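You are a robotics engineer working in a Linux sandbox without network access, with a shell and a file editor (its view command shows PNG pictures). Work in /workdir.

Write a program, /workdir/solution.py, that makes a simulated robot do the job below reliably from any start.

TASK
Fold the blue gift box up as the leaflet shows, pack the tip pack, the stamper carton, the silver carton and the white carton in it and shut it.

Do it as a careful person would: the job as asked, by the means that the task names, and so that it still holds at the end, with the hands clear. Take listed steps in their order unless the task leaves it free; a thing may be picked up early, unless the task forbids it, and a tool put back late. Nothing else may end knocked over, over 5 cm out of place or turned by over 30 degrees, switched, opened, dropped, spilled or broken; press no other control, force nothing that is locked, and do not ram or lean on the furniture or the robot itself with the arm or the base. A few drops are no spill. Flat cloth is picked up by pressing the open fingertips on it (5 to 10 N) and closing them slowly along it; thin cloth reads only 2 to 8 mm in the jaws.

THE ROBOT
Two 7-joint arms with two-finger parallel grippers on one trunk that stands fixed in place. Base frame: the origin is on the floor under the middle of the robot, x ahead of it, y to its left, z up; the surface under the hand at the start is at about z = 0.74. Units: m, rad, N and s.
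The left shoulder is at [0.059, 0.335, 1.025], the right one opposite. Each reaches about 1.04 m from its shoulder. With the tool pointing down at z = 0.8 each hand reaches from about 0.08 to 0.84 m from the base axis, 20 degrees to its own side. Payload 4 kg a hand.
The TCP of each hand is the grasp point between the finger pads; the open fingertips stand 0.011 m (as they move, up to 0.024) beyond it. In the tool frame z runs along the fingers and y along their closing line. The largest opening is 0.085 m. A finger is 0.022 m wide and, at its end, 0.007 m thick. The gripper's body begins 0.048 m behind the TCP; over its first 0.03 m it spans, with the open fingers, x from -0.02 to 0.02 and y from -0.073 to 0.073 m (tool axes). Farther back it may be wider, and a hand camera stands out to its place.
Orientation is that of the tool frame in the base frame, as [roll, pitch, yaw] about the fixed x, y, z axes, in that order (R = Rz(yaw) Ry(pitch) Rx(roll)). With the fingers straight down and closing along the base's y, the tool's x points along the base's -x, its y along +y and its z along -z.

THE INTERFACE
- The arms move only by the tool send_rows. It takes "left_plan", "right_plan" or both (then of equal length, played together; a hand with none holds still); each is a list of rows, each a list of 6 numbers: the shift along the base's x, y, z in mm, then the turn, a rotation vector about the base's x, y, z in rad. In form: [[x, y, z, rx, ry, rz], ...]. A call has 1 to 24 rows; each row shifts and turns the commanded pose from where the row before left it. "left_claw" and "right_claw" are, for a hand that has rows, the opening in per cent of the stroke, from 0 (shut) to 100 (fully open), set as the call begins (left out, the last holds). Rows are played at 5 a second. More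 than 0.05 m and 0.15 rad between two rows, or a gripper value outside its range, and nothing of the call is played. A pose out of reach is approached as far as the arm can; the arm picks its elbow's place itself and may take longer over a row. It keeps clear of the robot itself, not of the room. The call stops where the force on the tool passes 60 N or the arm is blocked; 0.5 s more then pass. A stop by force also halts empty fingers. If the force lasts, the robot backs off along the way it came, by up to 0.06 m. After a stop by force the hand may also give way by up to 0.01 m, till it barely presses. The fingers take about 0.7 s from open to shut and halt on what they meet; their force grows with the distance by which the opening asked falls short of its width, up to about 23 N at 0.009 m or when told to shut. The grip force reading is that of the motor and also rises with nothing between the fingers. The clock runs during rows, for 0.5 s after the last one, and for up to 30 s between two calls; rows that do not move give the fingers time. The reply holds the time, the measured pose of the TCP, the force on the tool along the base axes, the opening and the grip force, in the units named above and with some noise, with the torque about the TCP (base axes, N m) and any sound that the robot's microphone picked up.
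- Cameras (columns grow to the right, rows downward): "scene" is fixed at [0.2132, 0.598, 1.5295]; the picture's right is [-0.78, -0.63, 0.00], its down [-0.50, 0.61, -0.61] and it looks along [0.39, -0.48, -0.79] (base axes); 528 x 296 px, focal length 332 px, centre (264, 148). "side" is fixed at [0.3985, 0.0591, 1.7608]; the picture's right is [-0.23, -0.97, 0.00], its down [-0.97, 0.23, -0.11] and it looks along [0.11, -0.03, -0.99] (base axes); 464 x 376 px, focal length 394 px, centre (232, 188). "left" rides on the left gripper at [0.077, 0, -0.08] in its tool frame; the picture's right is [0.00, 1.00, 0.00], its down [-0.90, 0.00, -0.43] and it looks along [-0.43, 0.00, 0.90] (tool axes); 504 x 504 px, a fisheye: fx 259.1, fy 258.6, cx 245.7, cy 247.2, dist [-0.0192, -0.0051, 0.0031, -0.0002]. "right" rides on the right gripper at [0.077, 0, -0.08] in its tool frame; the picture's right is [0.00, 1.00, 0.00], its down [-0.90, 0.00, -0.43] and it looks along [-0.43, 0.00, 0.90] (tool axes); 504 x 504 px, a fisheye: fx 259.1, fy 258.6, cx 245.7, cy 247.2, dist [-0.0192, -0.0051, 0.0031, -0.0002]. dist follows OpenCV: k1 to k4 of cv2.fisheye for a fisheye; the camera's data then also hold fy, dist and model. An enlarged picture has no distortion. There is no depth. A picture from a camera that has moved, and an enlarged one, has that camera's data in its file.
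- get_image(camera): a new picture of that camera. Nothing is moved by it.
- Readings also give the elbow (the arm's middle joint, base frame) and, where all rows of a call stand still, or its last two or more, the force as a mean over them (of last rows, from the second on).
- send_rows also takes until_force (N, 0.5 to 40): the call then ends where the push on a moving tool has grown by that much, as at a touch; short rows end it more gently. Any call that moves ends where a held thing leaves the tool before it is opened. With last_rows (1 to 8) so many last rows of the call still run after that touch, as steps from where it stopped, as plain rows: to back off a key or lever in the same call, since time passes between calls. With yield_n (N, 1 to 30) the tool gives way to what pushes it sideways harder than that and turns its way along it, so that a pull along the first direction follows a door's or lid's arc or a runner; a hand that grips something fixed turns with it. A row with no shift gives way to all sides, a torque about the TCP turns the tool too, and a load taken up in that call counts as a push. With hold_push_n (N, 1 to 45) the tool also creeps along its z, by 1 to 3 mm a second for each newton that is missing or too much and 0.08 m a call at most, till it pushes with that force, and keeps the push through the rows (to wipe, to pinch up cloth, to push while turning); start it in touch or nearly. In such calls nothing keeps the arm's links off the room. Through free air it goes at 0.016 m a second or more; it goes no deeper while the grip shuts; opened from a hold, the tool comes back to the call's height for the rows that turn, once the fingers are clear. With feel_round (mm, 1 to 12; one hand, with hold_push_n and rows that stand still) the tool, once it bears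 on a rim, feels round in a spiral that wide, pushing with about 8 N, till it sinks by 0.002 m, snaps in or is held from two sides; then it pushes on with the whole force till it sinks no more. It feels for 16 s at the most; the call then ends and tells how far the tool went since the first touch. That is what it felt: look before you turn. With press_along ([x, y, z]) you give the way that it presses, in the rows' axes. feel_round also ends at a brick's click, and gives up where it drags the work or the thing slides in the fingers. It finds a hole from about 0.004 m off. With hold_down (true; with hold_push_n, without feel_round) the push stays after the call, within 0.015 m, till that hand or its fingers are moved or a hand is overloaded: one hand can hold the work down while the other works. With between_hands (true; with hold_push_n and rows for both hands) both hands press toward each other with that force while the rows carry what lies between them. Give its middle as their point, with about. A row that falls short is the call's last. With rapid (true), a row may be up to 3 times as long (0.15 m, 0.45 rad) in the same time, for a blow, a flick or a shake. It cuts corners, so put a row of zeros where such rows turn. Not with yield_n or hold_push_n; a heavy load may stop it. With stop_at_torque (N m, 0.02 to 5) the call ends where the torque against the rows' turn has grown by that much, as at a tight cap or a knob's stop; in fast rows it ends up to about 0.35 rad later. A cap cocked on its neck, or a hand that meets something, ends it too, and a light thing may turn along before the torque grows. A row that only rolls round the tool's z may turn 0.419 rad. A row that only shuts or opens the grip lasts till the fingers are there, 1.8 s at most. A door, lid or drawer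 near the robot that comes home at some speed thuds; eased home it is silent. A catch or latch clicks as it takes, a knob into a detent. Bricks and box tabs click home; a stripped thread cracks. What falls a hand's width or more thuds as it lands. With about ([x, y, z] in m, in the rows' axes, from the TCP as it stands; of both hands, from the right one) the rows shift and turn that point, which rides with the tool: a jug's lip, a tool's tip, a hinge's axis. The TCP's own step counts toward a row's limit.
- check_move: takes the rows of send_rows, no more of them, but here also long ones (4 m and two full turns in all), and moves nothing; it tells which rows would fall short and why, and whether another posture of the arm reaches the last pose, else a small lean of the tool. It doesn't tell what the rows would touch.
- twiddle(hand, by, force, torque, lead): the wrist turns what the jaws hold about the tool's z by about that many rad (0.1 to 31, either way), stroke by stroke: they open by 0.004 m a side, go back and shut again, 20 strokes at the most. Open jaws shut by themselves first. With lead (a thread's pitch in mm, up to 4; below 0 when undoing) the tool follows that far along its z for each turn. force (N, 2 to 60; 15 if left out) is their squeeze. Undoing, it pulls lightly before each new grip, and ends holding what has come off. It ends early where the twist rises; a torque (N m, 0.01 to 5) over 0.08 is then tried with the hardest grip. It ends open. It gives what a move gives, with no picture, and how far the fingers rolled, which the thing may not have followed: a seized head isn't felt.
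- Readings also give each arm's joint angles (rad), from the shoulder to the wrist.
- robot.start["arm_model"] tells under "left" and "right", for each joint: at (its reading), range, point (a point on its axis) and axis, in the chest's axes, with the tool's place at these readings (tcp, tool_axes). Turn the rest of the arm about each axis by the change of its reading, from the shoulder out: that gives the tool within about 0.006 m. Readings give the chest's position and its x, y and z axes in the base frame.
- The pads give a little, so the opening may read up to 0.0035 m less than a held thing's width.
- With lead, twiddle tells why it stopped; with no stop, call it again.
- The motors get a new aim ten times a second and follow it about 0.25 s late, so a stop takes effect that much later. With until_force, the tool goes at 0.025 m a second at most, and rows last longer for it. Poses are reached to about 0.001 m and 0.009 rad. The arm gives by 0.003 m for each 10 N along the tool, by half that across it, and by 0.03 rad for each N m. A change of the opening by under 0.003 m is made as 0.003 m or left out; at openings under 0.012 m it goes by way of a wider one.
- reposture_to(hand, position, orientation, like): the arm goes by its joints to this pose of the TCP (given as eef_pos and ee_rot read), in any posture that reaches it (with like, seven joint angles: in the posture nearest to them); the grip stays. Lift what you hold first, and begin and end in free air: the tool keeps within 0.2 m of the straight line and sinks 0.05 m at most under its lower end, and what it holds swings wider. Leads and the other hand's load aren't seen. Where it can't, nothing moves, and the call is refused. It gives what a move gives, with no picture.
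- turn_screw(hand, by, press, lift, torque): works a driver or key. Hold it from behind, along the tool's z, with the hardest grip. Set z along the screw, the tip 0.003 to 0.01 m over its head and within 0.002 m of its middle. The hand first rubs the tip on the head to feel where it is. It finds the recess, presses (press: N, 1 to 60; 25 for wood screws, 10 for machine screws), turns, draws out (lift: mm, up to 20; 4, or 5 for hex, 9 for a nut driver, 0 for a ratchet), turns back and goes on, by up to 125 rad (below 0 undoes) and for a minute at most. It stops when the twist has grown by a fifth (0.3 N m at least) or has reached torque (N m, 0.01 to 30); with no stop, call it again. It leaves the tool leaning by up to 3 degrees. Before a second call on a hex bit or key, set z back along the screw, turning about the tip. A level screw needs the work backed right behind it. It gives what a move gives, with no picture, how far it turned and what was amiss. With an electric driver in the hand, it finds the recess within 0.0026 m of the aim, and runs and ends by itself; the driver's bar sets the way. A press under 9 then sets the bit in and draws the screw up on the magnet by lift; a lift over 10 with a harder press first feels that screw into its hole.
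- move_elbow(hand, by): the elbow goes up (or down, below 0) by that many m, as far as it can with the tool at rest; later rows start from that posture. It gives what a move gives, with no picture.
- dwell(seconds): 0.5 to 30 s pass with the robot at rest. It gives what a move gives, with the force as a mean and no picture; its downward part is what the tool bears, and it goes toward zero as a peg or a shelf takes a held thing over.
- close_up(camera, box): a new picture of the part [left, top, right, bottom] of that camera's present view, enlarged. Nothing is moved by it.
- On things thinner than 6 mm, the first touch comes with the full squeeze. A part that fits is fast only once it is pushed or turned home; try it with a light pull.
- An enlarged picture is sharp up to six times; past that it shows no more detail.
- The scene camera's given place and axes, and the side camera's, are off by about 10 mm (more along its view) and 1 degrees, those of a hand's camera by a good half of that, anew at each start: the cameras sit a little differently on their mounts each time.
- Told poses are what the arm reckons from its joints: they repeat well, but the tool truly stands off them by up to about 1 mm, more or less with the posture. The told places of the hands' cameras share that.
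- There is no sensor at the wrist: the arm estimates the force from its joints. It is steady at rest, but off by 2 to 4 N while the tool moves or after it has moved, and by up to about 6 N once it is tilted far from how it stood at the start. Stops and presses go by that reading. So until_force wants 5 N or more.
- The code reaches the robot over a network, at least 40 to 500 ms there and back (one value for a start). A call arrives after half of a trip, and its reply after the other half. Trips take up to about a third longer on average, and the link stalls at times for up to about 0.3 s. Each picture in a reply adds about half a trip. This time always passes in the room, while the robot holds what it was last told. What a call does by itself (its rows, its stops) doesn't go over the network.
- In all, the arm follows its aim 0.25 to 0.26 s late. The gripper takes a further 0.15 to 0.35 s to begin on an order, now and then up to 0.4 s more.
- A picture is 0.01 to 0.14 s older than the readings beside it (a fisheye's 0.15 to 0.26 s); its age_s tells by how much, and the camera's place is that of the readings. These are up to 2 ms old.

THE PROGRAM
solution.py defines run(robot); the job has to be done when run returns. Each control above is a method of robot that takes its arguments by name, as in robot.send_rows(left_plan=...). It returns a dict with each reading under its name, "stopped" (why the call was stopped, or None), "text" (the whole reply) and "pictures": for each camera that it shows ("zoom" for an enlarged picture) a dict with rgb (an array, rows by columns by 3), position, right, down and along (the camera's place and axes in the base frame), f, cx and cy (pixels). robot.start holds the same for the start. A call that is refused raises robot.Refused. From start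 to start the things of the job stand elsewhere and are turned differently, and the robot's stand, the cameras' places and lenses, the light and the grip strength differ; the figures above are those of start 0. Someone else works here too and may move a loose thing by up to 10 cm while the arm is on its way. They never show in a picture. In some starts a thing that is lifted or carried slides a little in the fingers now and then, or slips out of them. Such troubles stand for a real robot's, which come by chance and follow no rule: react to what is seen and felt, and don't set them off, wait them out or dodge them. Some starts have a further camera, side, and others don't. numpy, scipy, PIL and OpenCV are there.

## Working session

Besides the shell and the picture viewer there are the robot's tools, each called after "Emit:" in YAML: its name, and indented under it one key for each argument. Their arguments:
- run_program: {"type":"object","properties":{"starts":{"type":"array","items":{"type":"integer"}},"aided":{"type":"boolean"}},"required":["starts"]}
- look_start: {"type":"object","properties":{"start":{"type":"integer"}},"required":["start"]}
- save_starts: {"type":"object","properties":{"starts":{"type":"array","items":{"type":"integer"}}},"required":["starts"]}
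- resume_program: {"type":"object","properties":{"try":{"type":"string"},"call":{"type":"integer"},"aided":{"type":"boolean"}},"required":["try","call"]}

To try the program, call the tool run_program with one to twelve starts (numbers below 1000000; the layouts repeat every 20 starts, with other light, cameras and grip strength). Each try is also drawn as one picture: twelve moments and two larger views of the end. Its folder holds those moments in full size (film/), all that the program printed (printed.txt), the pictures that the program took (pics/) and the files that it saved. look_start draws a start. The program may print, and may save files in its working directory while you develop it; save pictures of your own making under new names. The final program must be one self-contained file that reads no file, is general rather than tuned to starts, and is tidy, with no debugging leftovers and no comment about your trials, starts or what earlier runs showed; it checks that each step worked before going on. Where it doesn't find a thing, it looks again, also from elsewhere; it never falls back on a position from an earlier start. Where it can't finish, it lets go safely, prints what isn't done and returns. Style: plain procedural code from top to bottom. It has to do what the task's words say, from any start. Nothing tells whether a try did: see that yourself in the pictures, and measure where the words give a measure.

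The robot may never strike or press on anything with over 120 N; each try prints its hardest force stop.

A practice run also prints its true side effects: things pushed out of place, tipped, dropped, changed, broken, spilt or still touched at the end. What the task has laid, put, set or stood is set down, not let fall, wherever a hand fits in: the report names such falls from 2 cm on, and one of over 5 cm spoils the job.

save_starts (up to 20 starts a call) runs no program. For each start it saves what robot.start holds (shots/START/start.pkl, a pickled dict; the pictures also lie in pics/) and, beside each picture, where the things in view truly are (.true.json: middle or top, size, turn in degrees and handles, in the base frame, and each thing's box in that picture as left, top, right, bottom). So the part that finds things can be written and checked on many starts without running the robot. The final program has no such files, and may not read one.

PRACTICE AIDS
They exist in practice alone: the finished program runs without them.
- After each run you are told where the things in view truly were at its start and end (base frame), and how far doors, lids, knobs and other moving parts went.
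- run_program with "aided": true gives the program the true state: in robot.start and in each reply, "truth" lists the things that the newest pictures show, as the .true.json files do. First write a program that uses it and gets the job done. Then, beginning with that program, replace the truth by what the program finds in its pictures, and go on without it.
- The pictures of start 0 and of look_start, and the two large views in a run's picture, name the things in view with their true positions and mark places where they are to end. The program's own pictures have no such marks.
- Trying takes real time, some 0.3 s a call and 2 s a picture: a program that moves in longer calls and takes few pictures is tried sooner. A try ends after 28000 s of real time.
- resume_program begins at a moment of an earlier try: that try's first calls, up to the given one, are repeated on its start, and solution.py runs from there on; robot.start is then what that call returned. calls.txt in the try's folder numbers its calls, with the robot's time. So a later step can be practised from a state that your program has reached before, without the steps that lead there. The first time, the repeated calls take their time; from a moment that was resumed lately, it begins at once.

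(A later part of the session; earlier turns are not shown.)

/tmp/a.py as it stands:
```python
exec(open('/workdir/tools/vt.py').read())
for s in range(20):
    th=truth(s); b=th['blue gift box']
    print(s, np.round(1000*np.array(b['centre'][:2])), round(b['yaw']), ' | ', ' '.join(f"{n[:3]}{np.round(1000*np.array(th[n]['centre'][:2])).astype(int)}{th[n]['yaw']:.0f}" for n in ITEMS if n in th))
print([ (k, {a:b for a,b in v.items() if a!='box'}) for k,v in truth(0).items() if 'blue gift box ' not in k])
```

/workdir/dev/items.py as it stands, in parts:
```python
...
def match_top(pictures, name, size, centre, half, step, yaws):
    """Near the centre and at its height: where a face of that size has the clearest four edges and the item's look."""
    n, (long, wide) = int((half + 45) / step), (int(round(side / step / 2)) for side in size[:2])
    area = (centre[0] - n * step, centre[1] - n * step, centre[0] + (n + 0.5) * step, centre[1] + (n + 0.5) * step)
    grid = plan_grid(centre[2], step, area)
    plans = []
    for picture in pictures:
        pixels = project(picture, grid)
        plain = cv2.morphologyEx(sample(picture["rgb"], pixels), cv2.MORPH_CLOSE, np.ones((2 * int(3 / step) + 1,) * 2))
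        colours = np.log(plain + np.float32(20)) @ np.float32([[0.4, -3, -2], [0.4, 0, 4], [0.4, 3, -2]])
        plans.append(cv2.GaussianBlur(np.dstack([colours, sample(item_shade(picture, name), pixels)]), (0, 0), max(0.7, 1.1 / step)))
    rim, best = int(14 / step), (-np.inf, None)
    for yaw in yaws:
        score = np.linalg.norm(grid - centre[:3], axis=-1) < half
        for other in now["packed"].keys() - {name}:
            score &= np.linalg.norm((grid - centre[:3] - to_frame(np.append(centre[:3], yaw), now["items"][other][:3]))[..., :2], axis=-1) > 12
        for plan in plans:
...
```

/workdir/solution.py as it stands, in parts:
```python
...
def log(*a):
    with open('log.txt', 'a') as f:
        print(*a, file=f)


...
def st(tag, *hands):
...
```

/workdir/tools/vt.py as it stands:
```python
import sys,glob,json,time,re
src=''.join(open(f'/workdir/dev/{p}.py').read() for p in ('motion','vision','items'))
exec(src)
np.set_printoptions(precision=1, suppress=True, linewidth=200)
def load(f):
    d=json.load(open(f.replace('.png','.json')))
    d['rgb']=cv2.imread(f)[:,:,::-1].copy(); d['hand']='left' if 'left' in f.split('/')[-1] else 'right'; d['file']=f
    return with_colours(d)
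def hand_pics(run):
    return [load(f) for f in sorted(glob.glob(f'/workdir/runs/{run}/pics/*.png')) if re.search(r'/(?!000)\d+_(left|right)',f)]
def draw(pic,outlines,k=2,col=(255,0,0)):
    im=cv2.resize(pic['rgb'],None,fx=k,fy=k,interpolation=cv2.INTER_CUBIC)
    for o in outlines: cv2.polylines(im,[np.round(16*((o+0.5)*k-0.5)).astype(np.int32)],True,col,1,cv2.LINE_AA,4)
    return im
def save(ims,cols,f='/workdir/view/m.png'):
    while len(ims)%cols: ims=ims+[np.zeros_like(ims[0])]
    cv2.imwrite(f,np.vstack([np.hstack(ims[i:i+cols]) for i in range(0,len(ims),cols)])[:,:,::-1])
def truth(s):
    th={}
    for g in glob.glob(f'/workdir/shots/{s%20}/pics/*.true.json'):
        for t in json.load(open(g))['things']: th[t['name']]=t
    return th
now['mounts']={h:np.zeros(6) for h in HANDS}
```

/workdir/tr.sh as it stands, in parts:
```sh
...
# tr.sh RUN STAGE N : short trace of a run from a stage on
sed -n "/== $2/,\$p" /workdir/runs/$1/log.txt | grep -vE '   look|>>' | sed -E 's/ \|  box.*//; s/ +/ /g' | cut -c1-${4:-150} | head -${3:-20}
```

View /workdir/runs/069_start64/film.png

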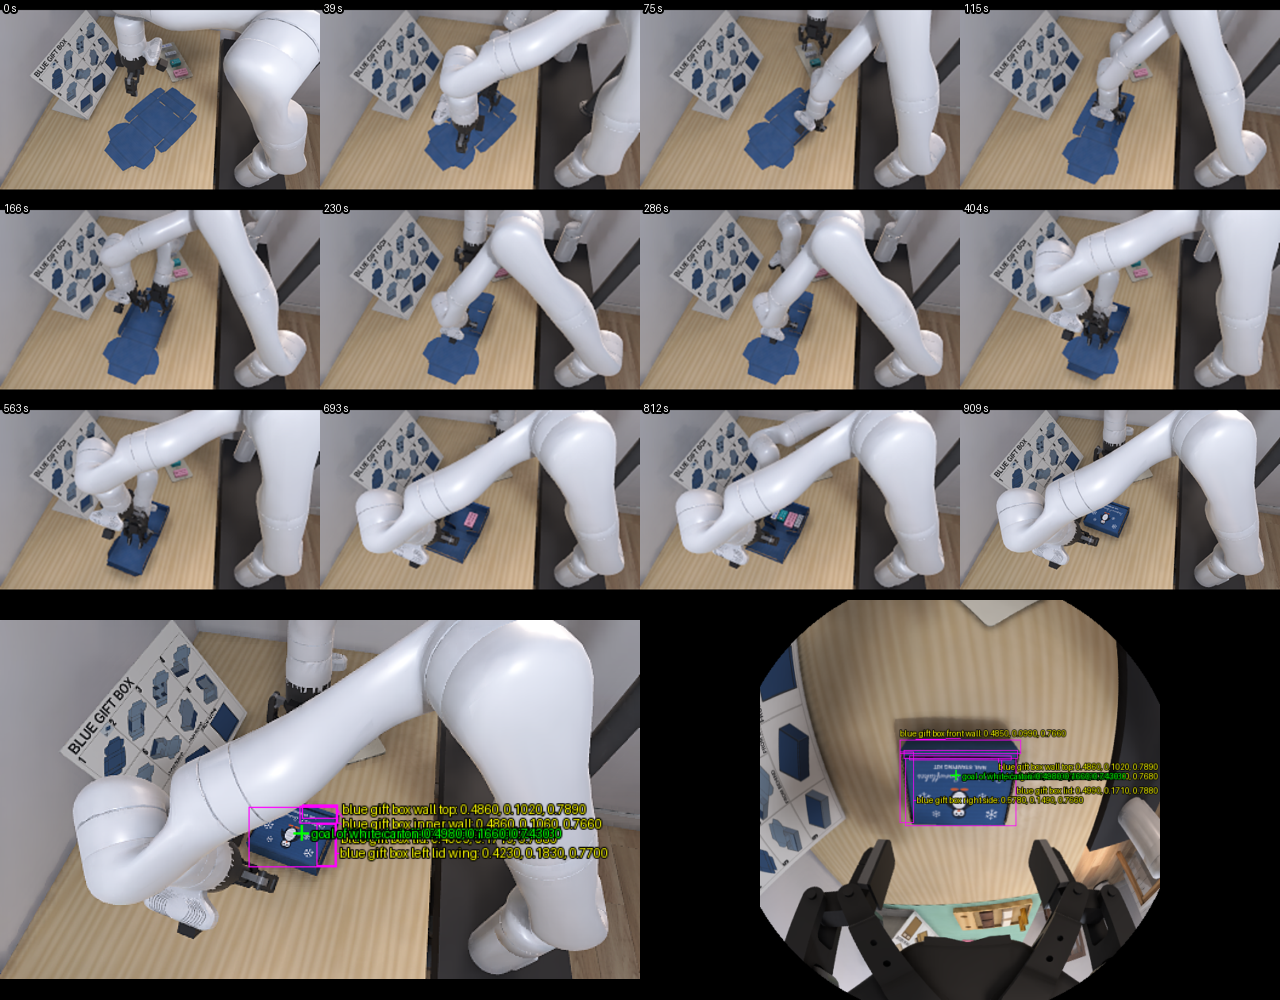

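```bash
cd /workdir; grep -H "fit stamper" runs/069_*/log.txt | sed -E 's/runs\///; s/\/log.txt//' | cut -c1-170; cat tools/t9.py; cat tools/t10.py; sed -n '/== white carton4.5/,/== tip pack9/p' runs/069_start61/log.txt | cut -c1-170;  sed -n '/== white carton4.5/,/== tip pack9/p' runs/069_start64/log.txt | cut -c1-170
```

```text
069_start60:   fit stamper carton 0.80 0.71 0.55 0.66 [ 599.4 -145.4  772.   133. ] (52, 34, 24) err[0.4 0.6] z0 0 t0 uv[ 152.6 -288.9   20. ]
069_start60:   fit stamper carton 1.02 0.83 [518.9 163.4 766.8  82.1] (52, 34, 24) err[-1.1 -0.6] z-0 1 t0 uv[21.5  2.3 15. ]
069_start60:   fit stamper carton 0.96 0.77 [518.2 163.3 766.8  81.1] (52, 34, 24) err[-1.8 -0.7] z-0 0 t0 uv[21.6  2.4 15. ]
069_start61:   fit stamper carton 1.03 0.99 0.79 0.85 [ 489.5 -181.6  772.   170. ] (52, 34, 24) err[-1.5 -1.6] z0 0 t0 uv[  53.5 -344.8   20. ]
069_start61:   fit stamper carton 0.98 0.80 [528.2 165.8 766.8  76.6] (52, 34, 24) err[-0.8 -1.2] z-0 -2 t0 uv[26.4  2.6 15. ]
069_start61:   fit stamper carton 0.96 0.84 [525.  165.9 766.8  73.7] (52, 34, 24) err[-2.  -1.1] z-0 -5 t0 uv[24.4  1.7 15. ]
069_start62:   fit stamper carton 1.06 0.95 0.80 0.91 [ 578.5 -118.   772.    88. ] (52, 34, 24) err[ 0.5 -0. ] z0 0 t0 uv[ 122.4 -279.1   20. ]
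069_start62:   fit stamper carton 1.05 0.82 [522.  175.7 766.8  81.9] (52, 34, 24) err[-0.  -0.3] z-0 1 t0 uv[22.   2.3 15. ]
069_start62:   fit stamper carton 0.92 0.77 [523.6 175.  766.8  72.9] (52, 34, 24) err[ 1.6 -1. ] z-0 -8 t0 uv[21.7  2.  15. ]
069_start63:   fit stamper carton 1.03 0.90 0.74 0.87 [ 594.5 -203.3  772.    66. ] (52, 34, 24) err[-0.5 -1.3] z0 1 t0 uv[ 155. -344.   20.]
069_start63:   fit stamper carton 1.00 0.82 [521.5 160.2 766.8  84.3] (52, 34, 24) err[-1.5 -1.8] z-0 4 t0 uv[22.7  2.5 15. ]
069_start63:   fit stamper carton 0.89 0.81 [523.8 159.8 766.8  91.6] (52, 34, 24) err[ 0.8 -2.2] z-0 12 t0 uv[22.4  2.4 15. ]
069_start64:   fit stamper carton 0.88 0.80 0.64 0.68 [ 421.3 -190.7  772.    30. ] (52, 34, 24) err[-0.7 -0.7] z0 -1 t0 uv[  -8.2 -361.    20. ]
069_start64:   fit stamper carton 0.95 0.79 [517.7 159.4 766.8  76.3] (52, 34, 24) err[-1.3 -1.6] z-0 -3 t0 uv[22.   1.3 15. ]
069_start64:   fit stamper carton 0.87 0.73 [519.4 159.6 766.8  88.3] (52, 34, 24) err[-0.6 -1.4] z-0 9 t0 uv[22.9  0.8 15. ]
069_start65:   fit stamper carton 0.99 0.93 0.71 0.79 [ 348.5 -263.3  772.    36. ] (52, 34, 24) err[-0.5 -0.3] z0 -1 t0 uv[ -82.5 -448.1   20. ]
069_start65:   fit stamper carton 1.07 0.84 [521.  164.4 766.8  80.9] (52, 34, 24) err[-0.  -0.6] z-0 -0 t0 uv[20.9  1.1 15. ]
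069_start65:   fit stamper carton 1.03 0.80 [520.5 165.5 766.8  80.8] (52, 34, 24) err[-0.5  0.5] z-0 -0 t0 uv[20.5  0.5 15. ]
069_start66:   fit stamper carton 1.06 0.93 0.78 0.88 [ 522.6 -123.4  772.    82. ] (52, 34, 24) err[ 0.6 -0.4] z0 -1 t0 uv[  71.6 -291.2   20. ]
069_start66:   fit stamper carton 1.02 0.83 [520.9 174.3 766.8  80.4] (52, 34, 24) err[-0.1 -0.7] z-0 -1 t0 uv[22.   2.2 15. ]
069_start66:   fit stamper carton 0.91 0.76 [522.5 174.2 766.8  88.3] (52, 34, 24) err[ 1.5 -0.8] z-0 7 t0 uv[22.   1.8 15. ]
069_start67:   fit stamper carton 0.85 0.81 0.57 0.69 [ 628.1 -160.8  772.    32. ] (52, 34, 24) err[0.1 0.2] z0 -1 t0 uv[ 183.2 -298.5   20. ]
069_start67:   fit stamper carton 1.01 0.80 [518.2 162.5 766.8  82.7] (52, 34, 24) err[-0.8 -0.5] z-0 2 t0 uv[21.7  2.1 15. ]
069_start67:   fit stamper carton 0.94 0.73 [518.  162.5 766.8  83.6] (52, 34, 24) err[-1.  -0.5] z-0 3 t0 uv[21.9  2.2 15. ]
069_start68:   fit stamper carton 1.05 0.94 0.80 0.90 [ 507.  -156.5  772.    93. ] (52, 34, 24) err[ 0.  -1.5] z0 0 t0 uv[  57.  -315.1   20. ]
069_start68:   fit stamper carton 1.01 0.79 [524.  162.9 766.8  80.3] (52, 34, 24) err[-0.  -2.1] z-0 -1 t0 uv[23.7  3.6 15. ]
069_start68:   fit stamper carton 0.89 0.79 [522.  164.1 766.8  86.2] (52, 34, 24) err[-2.  -0.9] z-0 5 t0 uv[23.7  3.5 15. ]
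069_start69:   fit stamper carton 0.96 0.82 0.71 0.82 [ 651.1 -146.5  772.   101. ] (52, 34, 24) err[ 1.1 -0.5] z0 0 t0 uv[ 200.5 -289.    20. ]
069_start69:   fit stamper carton 0.96 0.81 [519.9 168.  766.8  82.2] (52, 34, 24) err[ 0.9 -1. ] z-0 1 t0 uv[23.1  1.9 15. ]
069_start69:   fit stamper carton 0.91 0.79 [519.7 168.1 766.8  91.1] (52, 34, 24) err[ 0.7 -0.9] z-0 10 t0 uv[23.3  1.8 15. ]
"""flat fits over saved looks: t9.py NAME [draw] files"""
import pickle,os
os.environ['OMP_NUM_THREADS']=os.environ['OPENBLAS_NUM_THREADS']='1'
exec(open('/workdir/tools/vt.py').read())
exec(open('/workdir/dev/loose.py').read())
cv2.setNumThreads(1)
keep_flat=lambda *a:0
item_error=lambda *a:''
LOG=[]
log=lambda *a: LOG.append(a)
def one(f):
    c=pickle.load(open(f,'rb')); name=c['name']; now.update(c['now'])
    if not name.startswith(tuple(sys.argv[1].split(','))) or name not in c['truth']: return None
    t=c['truth'][name]; tc=1000*np.array(t['centre'])
    if np.linalg.norm(tc[:2]-c['guess'][:2])>30 or 12<t['tilt']%90<78: return None
    pics=[with_colours(p) for p in c['pics']]; t0=time.time()
    place,size=fit_item(pics,name,c['guess']); a=LOG[-1]; place,size=a[3:5]
    e=place[:2]-tc[:2]; ey=(place[3]-t['yaw']+90)%180-90
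    out=f"{f[5:]:24s}{name[:6]} {'box' if in_box(place) else 'out'} t{t['tilt']:3d} {a[2]} e{e@rot_z(t['yaw'])[:2,:2]} z{place[2]-1000*t['foot_top_z'][1]:.0f} yaw{ey:.0f} {size} {time.time()-t0:.1f}s"+(' BAD' if np.hypot(*e)>3 or abs(ey)>2.5 else '')
    ims=[]
    for p in pics:
        x,y=project(p,tc).astype(int); x=np.clip(x,70,434); y=np.clip(y,70,434)
        o=project(p,to_base(place,np.array([[-1,-1,0],[1,-1,0],[1,1,0],[-1,1,0]])*np.array(size)/2))
        ims.append(draw(p,[o],2)[2*y-140:2*y+140,2*x-140:2*x+140])
    return out,ims
if __name__=='__main__':
    from multiprocessing import Pool
    ims=[]
    for r in Pool(2).imap(one,[a for a in sys.argv[2:] if a.endswith('pkl')]):
        if r and ('all' in sys.argv or 'BAD' in r[0]): print(r[0],flush=True); ims+=r[1]
    ims and save(ims[:16],4)
"""summary of flat fits for variants of items.py"""
import pickle,os,collections
os.environ['OMP_NUM_THREADS']=os.environ['OPENBLAS_NUM_THREADS']='1'
exec(open('/workdir/tools/vt.py').read())
exec(open('/workdir/dev/loose.py').read())
exec(open(sys.argv[1]).read())
cv2.setNumThreads(1)
keep_flat=lambda *a:0
item_error=lambda *a:''
LOG=[]
log=lambda *a: LOG.append(a)
def one(f):
    c=pickle.load(open(f,'rb')); name=c['name']; now.update(c['now'])
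    if name not in c['truth']: return None
    t=c['truth'][name]; tc=1000*np.array(t['centre'])
    pics=[with_colours(p) for p in c['pics']]
    fit_item(pics,name,c['guess']); a=LOG[-1]; place,size=a[3:5]; sc=list(map(float,a[2].split()))
    e=np.hypot(*(place[:2]-tc[:2])); ey=abs((place[3]-t['yaw']+90)%180-90)
    kind='false' if np.linalg.norm(tc[:2]-c['guess'][:2])>30 or 12<t['tilt']%180<78 or 102<t['tilt']<168 else 'side' if 78<=t['tilt']<=102 else 'true'
    return (name[:6],'box' if in_box(place) else 'out',kind),(max(sc),e,ey,abs(place[2]-1000*t['foot_top_z'][1]),sorted(sc+[0])[-2]/max(sc))
if __name__=='__main__':
    from multiprocessing import Pool
    d=collections.defaultdict(list)
    for r in Pool(2).imap(one,sys.argv[2:]):
        if r: d[r[0]].append(r[1])
    for k in sorted(d):
        a=np.array(d[k]); print(' '.join(k),len(a),'score %.2f %.2f %.2f'%tuple(np.percentile(a[:,0],[0,50,100])),*(('err %.1f %.1f yaw %.1f %.1f z %.0f second %.2f'%(a[:,1].mean(),a[:,1].max(),a[:,2].mean(),a[:,2].max(),a[:,3].max(),a[:,4].max()),) if k[2]!='false' else ()))
== white carton4.5 (call 371, 732s) elbow before -0.2149
   rough white carton 0.37 [ 468.8 -310.4  770.   170. ] err[-0.2 -0.4] z0 1 t0 uv[  53.5 -476.8   19. ]
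   fit white carton 0.45 0.36 [ 467.2 -311.2  770.   169. ] (62, 23, 22) err[-1.8 -1.2] z0 0 t0 uv[  53.5 -476.8   19. ]
764s grip 62 r:[  51.7 -479.8   17.9] F[-1.  1. -0.] g61.9 |  box[-0.7  1.2] 0.4 t0
769s   look [502.7 169.8 -10.3] [209, 77] box[-0.7  0.1] 0.3 t0 lbe=92/84
778s down r:[55.6 -0.9 12.7] F[-1. -2. -0.] g61.9 |  box[-0.7  0.1] 0.3 t0
   fit white carton 0.63 [554.4 158.3 764.8  78.7] (62, 23, 22) err[ 0.4 -0.7] z-0 -0 t0 uv[52.4 -1.4 14. ]
== tip pack9 (call 400, 785s) elbow before -0.3701
== white carton4.5 (call 369, 762s) elbow before -0.2442
   rough white carton 0.37 [ 490.8 -304.2  770.    30. ] err[ 0.8 -1.2] z0 0 t0 uv[  78.8 -459.9   19. ]
   fit white carton 0.37 0.27 [ 489.5 -303.8  770.    30. ] (62, 23, 22) err[-0.5 -0.8] z0 0 t0 uv[  78.8 -459.9   19. ]
794s grip 62 r:[  79.6 -460.6   17. ] F[-1. -1.  2.] g62.0 |  box[-0.7  0.3] 0.7 t0
799s   look [497.4 164.5 -10.7] [239, 80] box[-0.3 -0.5] 0.7 t0 rbe=71/84
808s down r:[56.6  0.5 12. ] F[-1. -1.  2.] g62.0 |  box[-0.3 -0.5] 0.7 t0
   fit white carton 0.55 [551.2 153.3 764.8  79.3] (62, 23, 22) err[-0.8 -1.7] z-0 0 t0 uv[55.4  0.9 14. ]
== tip pack9 (call 397, 816s) elbow before -0.366
```

```bash
cd /workdir && python3 tools/t9.py stamper runs/069_*/flat*.pkl | cut -c1-150
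```

```text
069_start61/flat09.pkl  stampe box t  0 0.96 0.84 e[ 1.5 -1.8] z-0 yaw-5 (52, 34, 24) 0.8s BAD
069_start62/flat09.pkl  stampe box t  0 0.92 0.77 e[-0.7 -1.7] z-0 yaw-8 (52, 34, 24) 0.8s BAD
069_start63/flat03.pkl  stampe box t  0 1.00 0.82 e[-2.   1.2] z-0 yaw4 (52, 34, 24) 0.6s BAD
069_start63/flat09.pkl  stampe box t  0 0.89 0.81 e[-2.  -1.2] z-0 yaw12 (52, 34, 24) 0.7s BAD
069_start64/flat03.pkl  stampe box t  0 0.95 0.79 e[ 1.8 -1. ] z-0 yaw-3 (52, 34, 24) 0.6s BAD
069_start64/flat09.pkl  stampe box t  0 0.87 0.73 e[ 1.5 -0.3] z-0 yaw9 (52, 34, 24) 0.8s BAD
069_start66/flat09.pkl  stampe box t  0 0.91 0.76 e[0.5 1.6] z-0 yaw7 (52, 34, 24) 0.8s BAD
069_start67/flat09.pkl  stampe box t  0 0.94 0.73 e[ 0.6 -0.9] z-0 yaw3 (52, 34, 24) 0.8s BAD
069_start68/flat09.pkl  stampe box t  0 0.89 0.79 e[-1.2  1.8] z-0 yaw5 (52, 34, 24) 0.8s BAD
069_start69/flat09.pkl  stampe box t  0 0.91 0.79 e[-0.8 -0.8] z-0 yaw10 (52, 34, 24) 0.8s BAD
```

View /workdir/view/m.png

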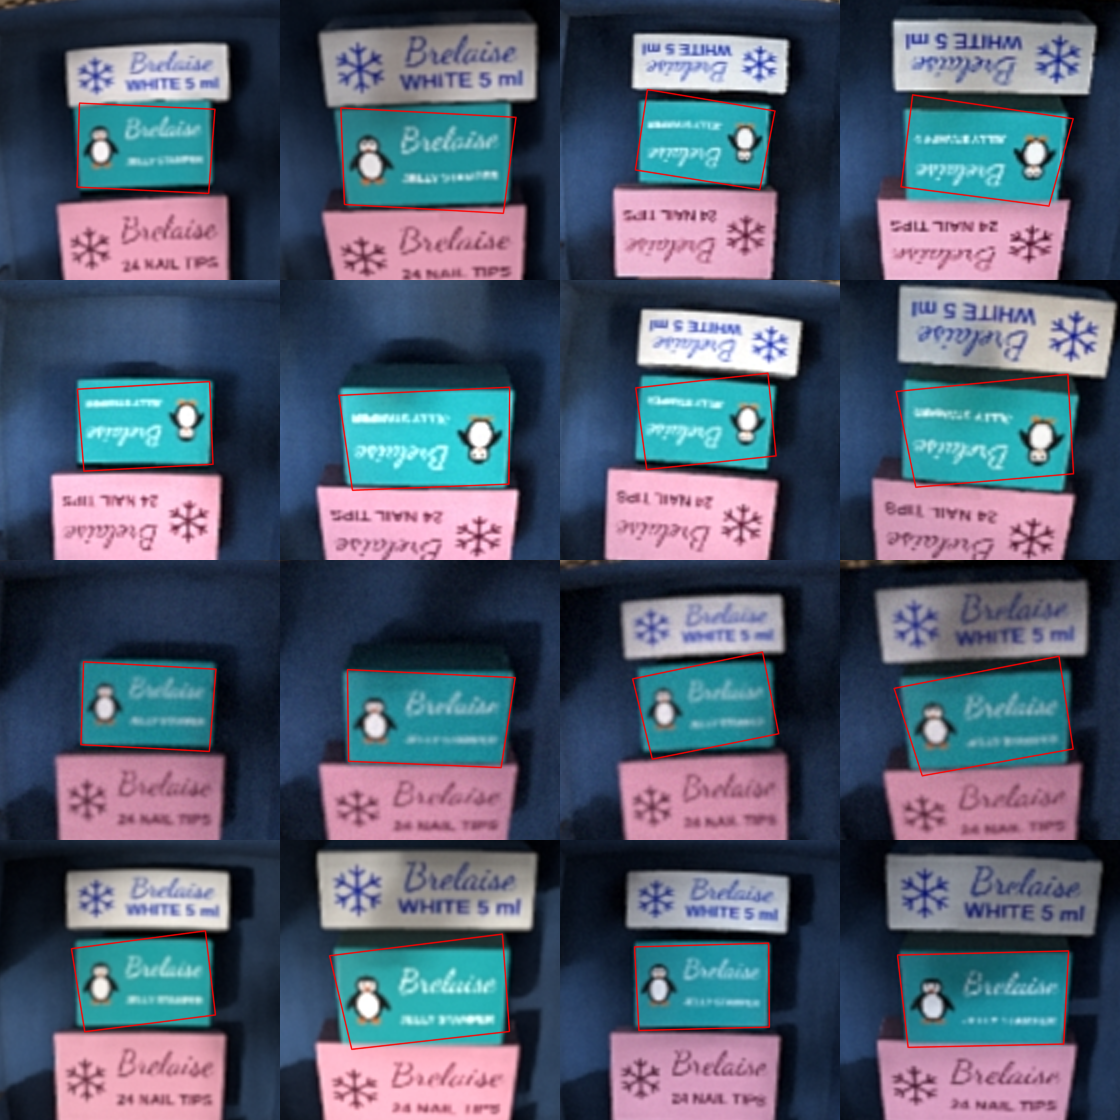

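```bash
cd /workdir && mkdir -p /tmp/v && cp dev/items.py /tmp/v/a.py && python3 - <<'EOF'
s=open('/workdir/dev/items.py').read()
old='np.ones((2 * int(3 / step) + 1,) * 2))'
assert old in s
open('/tmp/v/b.py','w').write(s.replace(old,'np.ones((2 * int(3 / step) * (name != "stamper carton") + 1,) * 2))'))
open('/tmp/v/c.py','w').write(s.replace(old,'np.ones((2 * int(3 / step) * (size[1] < 30) + 1,) * 2))'))
open('/tmp/v/d.py','w').write(s.replace(old,'np.ones((2 * int(1.5 / step) + 1,) * 2))'))
EOF
for v in a b c d; do echo == $v; python3 tools/t10.py /tmp/v/$v.py runs/069_*/flat*.pkl runs/068_*/flat*.pkl | ( [ $v = a -o $v = d ] && cat || grep -E "stamp|tip" ); done
```

```text
== a
silver box true 20 score 0.67 0.70 0.75 err 0.7 1.6 yaw 0.3 0.9 z 0 second 0.00
silver out true 16 score 0.42 0.49 0.52 err 1.3 2.8 yaw 0.2 1.0 z 0 second 0.86
stampe box true 20 score 0.87 0.96 1.07 err 1.5 2.3 yaw 3.8 11.6 z 0 second 0.91
stampe out true 16 score 0.80 1.02 1.07 err 1.0 2.2 yaw 0.3 1.0 z 0 second 0.96
tip pa box true 20 score 0.98 1.09 1.14 err 0.9 2.2 yaw 0.4 1.1 z 0 second 0.46
tip pa out true 16 score 0.87 0.93 0.97 err 1.1 3.3 yaw 0.0 0.0 z 0 second 0.84
white  box true 20 score 0.54 0.62 0.66 err 0.9 2.1 yaw 0.4 0.9 z 0 second 0.00
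white  out false 1 score 0.07 0.07 0.07
white  out true 16 score 0.37 0.44 0.48 err 1.2 2.5 yaw 0.2 1.0 z 0 second 0.80
== b
stampe box true 20 score 1.02 1.08 1.10 err 1.3 2.1 yaw 0.4 0.9 z 0 second 0.83
stampe out true 16 score 0.88 1.08 1.12 err 1.1 2.5 yaw 0.2 1.0 z 0 second 0.98
tip pa box true 20 score 0.98 1.09 1.14 err 0.9 2.2 yaw 0.4 1.1 z 0 second 0.46
tip pa out true 16 score 0.87 0.93 0.97 err 1.1 3.3 yaw 0.0 0.0 z 0 second 0.84
== c
stampe box true 20 score 1.02 1.08 1.10 err 1.3 2.1 yaw 0.4 0.9 z 0 second 0.78
stampe out true 16 score 0.88 1.08 1.12 err 1.1 2.5 yaw 0.2 1.0 z 0 second 0.98
tip pa box true 20 score 1.01 1.09 1.13 err 0.9 1.9 yaw 0.4 0.9 z 0 second 0.45
tip pa out true 16 score 0.90 0.95 0.96 err 1.0 2.9 yaw 0.1 1.0 z 0 second 0.78
== d
silver box true 20 score 0.69 0.73 0.79 err 0.7 1.4 yaw 0.4 0.9 z 0 second 0.00
silver out true 16 score 0.45 0.50 0.54 err 1.2 2.8 yaw 0.2 1.0 z 0 second 0.81
stampe box true 20 score 1.03 1.08 1.10 err 1.3 2.2 yaw 0.4 0.9 z 0 second 0.83
stampe out true 16 score 0.87 1.08 1.11 err 1.1 2.5 yaw 0.2 1.0 z 0 second 0.97
tip pa box true 20 score 1.00 1.09 1.13 err 0.9 1.9 yaw 0.4 0.9 z 0 second 0.48
tip pa out true 16 score 0.90 0.95 0.97 err 1.1 3.3 yaw 0.0 0.0 z 0 second 0.82
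white  box true 20 score 0.54 0.62 0.66 err 1.0 2.1 yaw 0.4 0.9 z 0 second 0.00
white  out false 1 score 0.07 0.07 0.07
white  out true 16 score 0.38 0.46 0.50 err 1.2 2.5 yaw 0.2 1.0 z 0 second 0.85
```

```bash
cd /workdir && ls runs/*/flat*.pkl | wc -l; for v in a d; do echo == $v; python3 tools/t10.py /tmp/v/$v.py runs/06[5-8]*/flat*.pkl; done; cp /tmp/v/d.py dev/items.py; python3 tools/t9.py stamper all runs/06[89]_*/flat*.pkl | grep out | cut -c1-120
```

```text
254
== a
silver box false 4 score 0.18 0.18 0.18
silver box side 8 score 0.33 0.33 0.34 err 1.2 1.7 yaw 0.1 0.3 z 1 second 0.00
silver out false 14 score 0.18 0.29 0.30
silver out side 5 score 0.30 0.30 0.30 err 0.7 0.9 yaw 0.1 0.2 z 1 second 0.87
silver out true 12 score 0.44 0.49 0.51 err 1.4 2.8 yaw 0.0 0.0 z 0 second 0.80
stampe box true 2 score 1.13 1.13 1.14 err 2.1 2.2 yaw 0.7 0.8 z 0 second 0.71
stampe out true 21 score 0.80 1.02 1.17 err 1.1 2.0 yaw 0.4 4.0 z 0 second 0.94
tip pa box true 4 score 0.91 1.10 1.12 err 1.1 1.5 yaw 0.3 0.5 z 0 second 0.43
tip pa out false 30 score 0.25 0.39 0.45
tip pa out true 23 score 0.87 0.96 1.01 err 1.1 1.9 yaw 0.1 1.0 z 0 second 0.78
white  out false 2 score 0.07 0.09 0.10
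white  out true 9 score 0.42 0.45 0.48 err 1.5 2.5 yaw 0.0 0.0 z 0 second 0.81
== d
silver box false 4 score 0.18 0.18 0.19
silver box side 8 score 0.33 0.33 0.34 err 1.2 1.7 yaw 0.1 0.3 z 1 second 0.00
silver out false 14 score 0.18 0.30 0.31
silver out side 5 score 0.30 0.30 0.31 err 0.7 0.9 yaw 0.1 0.2 z 1 second 0.87
silver out true 12 score 0.46 0.51 0.54 err 1.4 2.8 yaw 0.0 0.0 z 0 second 0.76
stampe box true 2 score 1.15 1.15 1.15 err 2.1 2.2 yaw 0.4 0.6 z 0 second 0.70
stampe out true 21 score 0.86 1.07 1.18 err 1.0 2.0 yaw 0.2 4.0 z 0 second 0.94
tip pa box true 4 score 0.90 1.10 1.12 err 1.1 1.5 yaw 0.3 0.5 z 0 second 0.43
tip pa out false 30 score 0.27 0.41 0.46
tip pa out true 23 score 0.91 0.97 1.02 err 1.1 1.9 yaw 0.1 1.0 z 0 second 0.80
white  out false 2 score 0.07 0.10 0.12
white  out true 9 score 0.44 0.46 0.50 err 1.4 2.5 yaw 0.0 0.0 z 0 second 0.84
068_start42/flat01.pkl  stampe out t  0 1.07 0.94 0.83 0.91 e[-0.  1.] z0 yaw0 (52, 34, 24) 1.4s
068_start47/flat01.pkl  stampe out t  0 1.08 0.97 0.84 0.92 e[1.1 0.6] z0 yaw0 (52, 34, 24) 1.5s
068_start49/flat01.pkl  stampe out t  0 1.05 0.92 0.80 0.89 e[-1.7  0. ] z0 yaw0 (52, 34, 24) 1.4s
068_start53/flat01.pkl  stampe out t  0 1.08 0.94 0.83 0.92 e[0.3 0.3] z0 yaw0 (52, 34, 24) 1.4s
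068_start55/flat01.pkl  stampe out t  0 1.09 0.93 0.85 0.92 e[-0.1 -1.5] z0 yaw0 (52, 34, 24) 1.4s
068_start58/flat01.pkl  stampe out t  0 1.10 1.02 0.85 0.93 e[ 0.  -0.2] z0 yaw0 (52, 34, 24) 1.2s
069_start60/flat02.pkl  stampe out t  0 0.87 0.75 0.63 0.72 e[ 0.1 -0.7] z0 yaw0 (52, 34, 24) 1.2s
069_start61/flat02.pkl  stampe out t  0 1.08 1.05 0.86 0.91 e[1.7 1.8] z0 yaw0 (52, 34, 24) 1.2s
069_start62/flat02.pkl  stampe out t  0 1.09 1.00 0.84 0.93 e[-0.  -0.5] z0 yaw0 (52, 34, 24) 1.3s
069_start63/flat02.pkl  stampe out t  0 1.09 0.95 0.84 0.93 e[-1.4 -0.1] z0 yaw1 (52, 34, 24) 1.4s
069_start64/flat02.pkl  stampe out t  0 0.96 0.89 0.74 0.81 e[1.  0.8] z0 yaw-1 (52, 34, 24) 1.3s
069_start65/flat02.pkl  stampe out t  0 1.09 1.03 0.87 0.92 e[ 0.6 -0.1] z0 yaw0 (52, 34, 24) 1.3s
069_start66/flat02.pkl  stampe out t  0 1.11 1.01 0.86 0.93 e[0.9 0.7] z0 yaw-1 (52, 34, 24) 1.4s
069_start67/flat02.pkl  stampe out t  0 0.93 0.89 0.70 0.79 e[-0.2 -0.1] z0 yaw0 (52, 34, 24) 1.3s
069_start68/flat02.pkl  stampe out t  0 1.08 0.97 0.83 0.92 e[-1.5  0.1] z0 yaw0 (52, 34, 24) 1.3s
069_start69/flat02.pkl  stampe out t  0 1.00 0.87 0.76 0.86 e[-0.8 -1. ] z0 yaw1 (52, 34, 24) 1.4s
```

```bash
cd /workdir; sed -n '/== flap28/,/== pack_up/p' runs/069_start60/log.txt | sed -E 's/ +/ /g' | cut -c1-170; sed -n '/== shut/,$p' runs/069_start64/log.txt | sed -E 's/ +/ /g' | cut -c1-200
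```

```text
== flap28 (call 176, 326s) elbow before -0.2288
334s press 7.7 r:[ 1. 142.5 7.8] F[-0. 1. 1.] g40.4 | box[1. 1.8] 0.3 t0
339s look [499.2 166.5 -9.4] [188, 63] box[0.7 0.6] 0.4 t0 
348s edge flap -0.5 l:[ 0.3 259.1 2.4] F[ 0. 11. 1.] g33.6 | box[ 0. -1.5] 0.4 t0
354s over flap l:[ 0.2 230.5 40.4] F[-5. 9. 14.] g33.2 | FLAP=73 box[ 1. -1.4] 0.4 t0
360s look [499.4 164.6 -9.3] [195, 61] box[0.5 0.5] 0.3 t0 FLAP=39/38
== back wall3 (call 195, 360s) elbow before -0.0791
370s look [498.6 163.6 -9.2] [242, 220] box[0.1 1.4] 0.2 t0 
377s press 6.2 r:[ 0.5 14.9 6.2] F[ 1. -1. 1.] g40.0 | box[1.1 1.6] 0.2 t0
382s look [499.5 163.8 -9.2] [194, 73] box[0.3 1.2] 0.2 t0 
390s pinch flap l:[ 0.4 246.7 19.6] F[1. 3. 2.] g2.8 | FLAP=61 box[0.3 1.2] 0.2 t0
396s carried l:[ 0.7 60.8 188.4] F[ 2. 2. -0.] g2.8 | lbe=89 rbe=89 BW=84 FLAP=18 box[0.3 1.2] 0.2 t0
411s look [499.7 163.5 -9.2] [195, 71] box[0. 1.5] 0.2 t0 rbe=79/84 BW=7/7 FLAP=40/42
== left wing84 (call 222, 411s) elbow before -0.1589
421s look [499.4 163.2 -9.3] [236, 218] box[0.3 1.9] 0.3 t0 rbe=80/84
428s press 7.9 r:[ 0.9 141.9 7.9] F[1. 0. 2.] g40.0 | box[0.2 2.9] 0.3 t8
433s look [499.7 164.8 -9.2] [192, 56] box[0.1 1.2] 0.2 t8 
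441s edge left wing -0.9 l:[-73. 191.7 1.7] F[-18. 2. 7.] g85.6 | box[1.2 0.4] 0.2 t8
450s over left wing l:[ -7.8 190.9 15.4] F[-1. 0. 5.] g85.6 | lw=155 box[ 1.4 -0.6] -0.8 t8
454s look [501. 163.4 -10. ] [194, 41] box[-0.1 0.5] 0.0 t8 lbe=89/84 lw=90/90
== right wing84 (call 248, 454s) elbow before -0.1569
462s edge right wing -3.0 l:[ 70.3 192.8 2.4] F[13. 1. 1.] g85.6 | box[-1.1 0.4] 1.0 t8
471s over right wing l:[ 9.6 191.5 16.1] F[ 1. -0. 4.] g86.0 | rw=152 box[-1.1 0.4] 1.0 t8
476s look [499.9 163.5 -9.4] [196, 34] box[0. 0.5] 0.4 t8 lbe=89/84 rw=88/87
== flap50 (call 259, 476s) elbow before -0.0669
489s over flap l:[ 1.1 213.8 32.2] F[-1. 6. 3.] g32.8 | FLAP=106 box[0. 0.5] 0.4 t8
495s look [499.5 163.4 -9.4] [199, 34] box[0.4 0.7] 0.4 t8 FLAP=59/58
== back wall20 (call 268, 495s) elbow before -0.0669
506s look [499.2 162.7 -9.4] [247, 221] box[0.6 1.5] 0.4 t0 lbe=88/84
513s press 6.1 r:[ 0.1 15.1 6.2] F[0. 0. 2.] g40.4 | box[0.6 1.5] 0.4 t0
519s look [500. 162.7 -9.3] [198, 51] box[-0.2 1.3] 0.3 t0 
528s pinch flap l:[ -0.3 242.2 45.7] F[1. 5. 1.] g2.8 | FLAP=62 box[0.7 1.4] 0.3 t0
535s carried l:[ -0.5 87.6 185.3] F[ 4. 3. -2.] g2.8 | lbe=88 rbe=88 BW=75 FLAP=38 box[-0.2 1.3] 0.3 t0
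545s look [500.5 162.4 -9.4] [185, 36] box[0.2 1.6] 0.4 t0 BW=30/30 FLAP=53/57
== pack_up (call 294, 545s) elbow before -0.155
== shut (call 414, 839s) elbow before -0.0701
== lid86 (call 414, 839s) elbow before 0
843s look [497.8 164.5 -10.9] [241, 205] box[-0.6 -0.7] 0.9 t0 rbe=72/84
854s look [498.4 164.9 -10.7] [227, 72] box[-1.4 -0.2] 0.7 t0 rbe=73/84
854s hold r:[ -0.2 -73.5 46.3] F[-3. -2. 17.] g0.0 | box[-1.4 -0.2] 0.7 t0
864s lid up l:[ 0.5 78.4 101. ] F[-0. 3. -0.] g0.0 r:[ -0.1 -74. 46. ] F[-3. -2. 18.] g0.0 | BW=87 LID=6 box[-1.4 -0.2] 0.7 t0
871s lid 65 l:[ 0.8 22.4 73.6] F[-2. 4. 3.] g0.0 r:[ -0.2 -74.3 45.8] F[-3. -2. 18.] g0.0 | BW=90 LID=64 box[-1.4 -0.2] 0.7 t0
878s ready l:[ 0.6 23.3 69.9] F[-1. 1. 2.] g0.0 r:[ -0.5 -101.6 72. ] F[-1. 1. 1.] g0.0 | lbe=90 rbe=90 LID=67 FLAP=51 box[-1.4 -0.2] 0.7 t0
881s tucked l:[ 0.9 24.7 71.8] F[-3. 4. 5.] g0.0 r:[ -0.7 -63.6 56. ] F[-0. -3. 0.] g0.0 | LID=65 FLAP=106 box[-1.4 -0.2] 0.7 t0
883s lid 80 l:[ 0.7 20.9 61.7] F[-2. 4. 8.] g0.0 r:[ -1.1 -65.4 52.8] F[-1. -3. 0.] g0.0 | LID=76 box[-1.4 -0.2] 0.7 t0
887s lid 90 l:[ 0.6 19.1 53. ] F[-1. 3. 3.] g0.0 | LID=90 FLAP=90 box[-1.2 -1.2] 0.7 t0
892s flush l:[-0.1 18. 52.8] F[-2. 3. 1.] g0.0 r:[ -0.7 -57.1 53.7] F[-3. -0. 1.] g0.0 | BW=88 LID=93 FLAP=86 box[-1.2 -1.2] 0.7 t0
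900s off | box[-1.2 -1.2] 0.7 t0
908s look [497.9 164.6 -10.7] [232, 155] box[-0.7 -0.8] 0.7 t0 LID=90/94
== end (call 444, 908s) elbow before -0.18
```

```bash
cd /workdir && ./mk.py final && awk '{ if (length($0)>140) c++; if (length($0)>120) d++ } END {print c, d, NR}' solution.py; awk 'length($0)>140 {print NR": "length($0)": "$0}' solution.py; python3 -m pyflakes solution.py 2>&1 | head; python3 - <<'EOF'
import ast,re
s=open('/workdir/solution.py').read(); t=ast.parse(s)
fs=[n for n in t.body if isinstance(n,ast.FunctionDef)]
print('unused',[f.name for f in fs if len(re.findall(r'\b'+f.name+r'\b',s))<2])
print('nodoc',[f.name for f in fs if not ast.get_docstring(f)])
print(sorted(set(re.findall(r'now\["([a-z ]+)"\]',s))))
print([l for l in s.split('\n') if '#' in l or 'log(' in l or ' st(' in l])
EOF
```

```text
1261 lines
15 62 1260
81: 142:     return [(b[:3] - a[:3]).tolist() + Rotation.from_matrix(axes_of(b) @ axes_of(a).T).as_rotvec().tolist() for a, b in zip(route, route[1:])]
228: 153:                 (" front ear", name + " side", (105, -63.2), (0, -1), [(83.5, -63.2), (127.5, -63.2), (127.5, -102.7), (117.5, -121.7), (83.5, -121.7)]),
229: 162:                 (" wing", "lid", (77, 192), (1, 0), [(77, 120.3), (83.2, 121.7), (91.5, 127.5), (99.5, 136.2), (108, 150), (116, 164.2), (116, 215), (77, 229)])):
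282: 143:                 light=(red + green + blue) / np.median((red + green + blue)[ratio < wood + 0.02]), lit=np.minimum(red + green + blue, 75) / 75)
388: 157:     numbers, counts = fit(shades, outlines, np.append(box[[0, 1, 3]], np.zeros(12)), np.array([20, 20, 5] + 2 * [5, 5, 5, 0.7, 0.7, 0.7]), (14, 10, 6, 3, 2))
444: 142:         costs.append(cv2.erode(costs[-1], np.ones((5, 5))) + cv2.filter2D(nearness, -1, shape, borderType=cv2.BORDER_CONSTANT) + 0.3 * astray)
486: 143:             score &= np.linalg.norm((grid - centre[:3] - to_frame(np.append(centre[:3], yaw), now["items"][other][:3]))[..., :2], axis=-1) > 12
489: 150:             inside, around = (cv2.boxFilter(turned[..., 3], -1, (2 * (long + more) + 1, 2 * (wide + more) + 1), normalize=False) for more in (0, rim))
556: 143:         _, patches, stats, _ = cv2.connectedComponentsWithStats(cv2.morphologyEx((mask > 0).astype(np.uint8), cv2.MORPH_OPEN, np.ones((3, 3))))
618: 145:     shown = np.array([np.mean([sample(mask, project(picture, level)) for picture, mask in zip(pictures, masks)], axis=0) ** 3 for level in grid])
867: 154:     over = [at_front(*([-64, 55] + 25 * unit(180 - angle) + 1.5 * unit(270 - angle)), (0, 5 - (angle - 100) * 0.19), 24) for angle in range(100, 181, 10)]
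890: 149:     if not (straddle_front_wall if now["creases"].get("inner wall", 0.0) > 60 and now["creases"].get("front wall", 0.0) > 25 else roll_inner_wall)():
908: 150:     now["creases"].update(dict.fromkeys([name for name in now["creases"] if "back ear" not in name] + ["front wall", "wall top", "inner wall"], 90.0))
1069: 142:     go("right", [shifted("right", now["items"][name][:3] - top[:3]) + [0, 0, 0, now["box"][3] - spin, 0, 0]], pace=2.0, turn_pace=3.0, rest=2)
1250: 147:     now.update(robot=robot, reply=robot.start, holder=None, creases={}, items={}, packed={}, upset=set(), mounts=dict.fromkeys(HANDS, np.zeros(6)))
python3.13: No module named pyflakes
unused []
nodoc ['rot_z', 'unit', 'lean_turn', 'axes_of', 'tip_length', 'to_base', 'to_frame', 'pose_of', 'measured', 'rows_along', 'in_reach', 'move', 'require', 'go', 'move_both', 'shifted', 'bear', 'let_up', 'settle', 'force', 'gap_of', 'tip_of', 'wait', 'tuck_elbow', 'rise', 'both_halves', 'dense', 'eye_of', 'sample', 'photo', 'covered', 'outward', 'in_box', 'lattice', 'distance_to', 'let_go', 'hold', 'pinching', 'length_of', 'raise_side', 'fold_lid_part', 'over_item', 'look_around', 'note_place', 'lies_in_slot', 'failed_before', 'grip_at', 'carry', 'release', 'shut_lid', 'fold_up', 'pack_up', 'shut', 'run']
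['box', 'creases', 'failed grips', 'goal', 'holder', 'items', 'left', 'mounts', 'nudges', 'packed', 'reply', 'right', 'robot', 'set down', 'survey', 'upset']
['    marks = cv2.morphologyEx(np.log(picture["light"] + 0.1), cv2.MORPH_BLACKHAT, np.ones((7, 7))) / 0.1', '        colours = np.log(plain + np.float32(20)) @ np.float32([[0.4, -3, -2], [0.4, 0, 4], [0.4, 3, -2]])']
```

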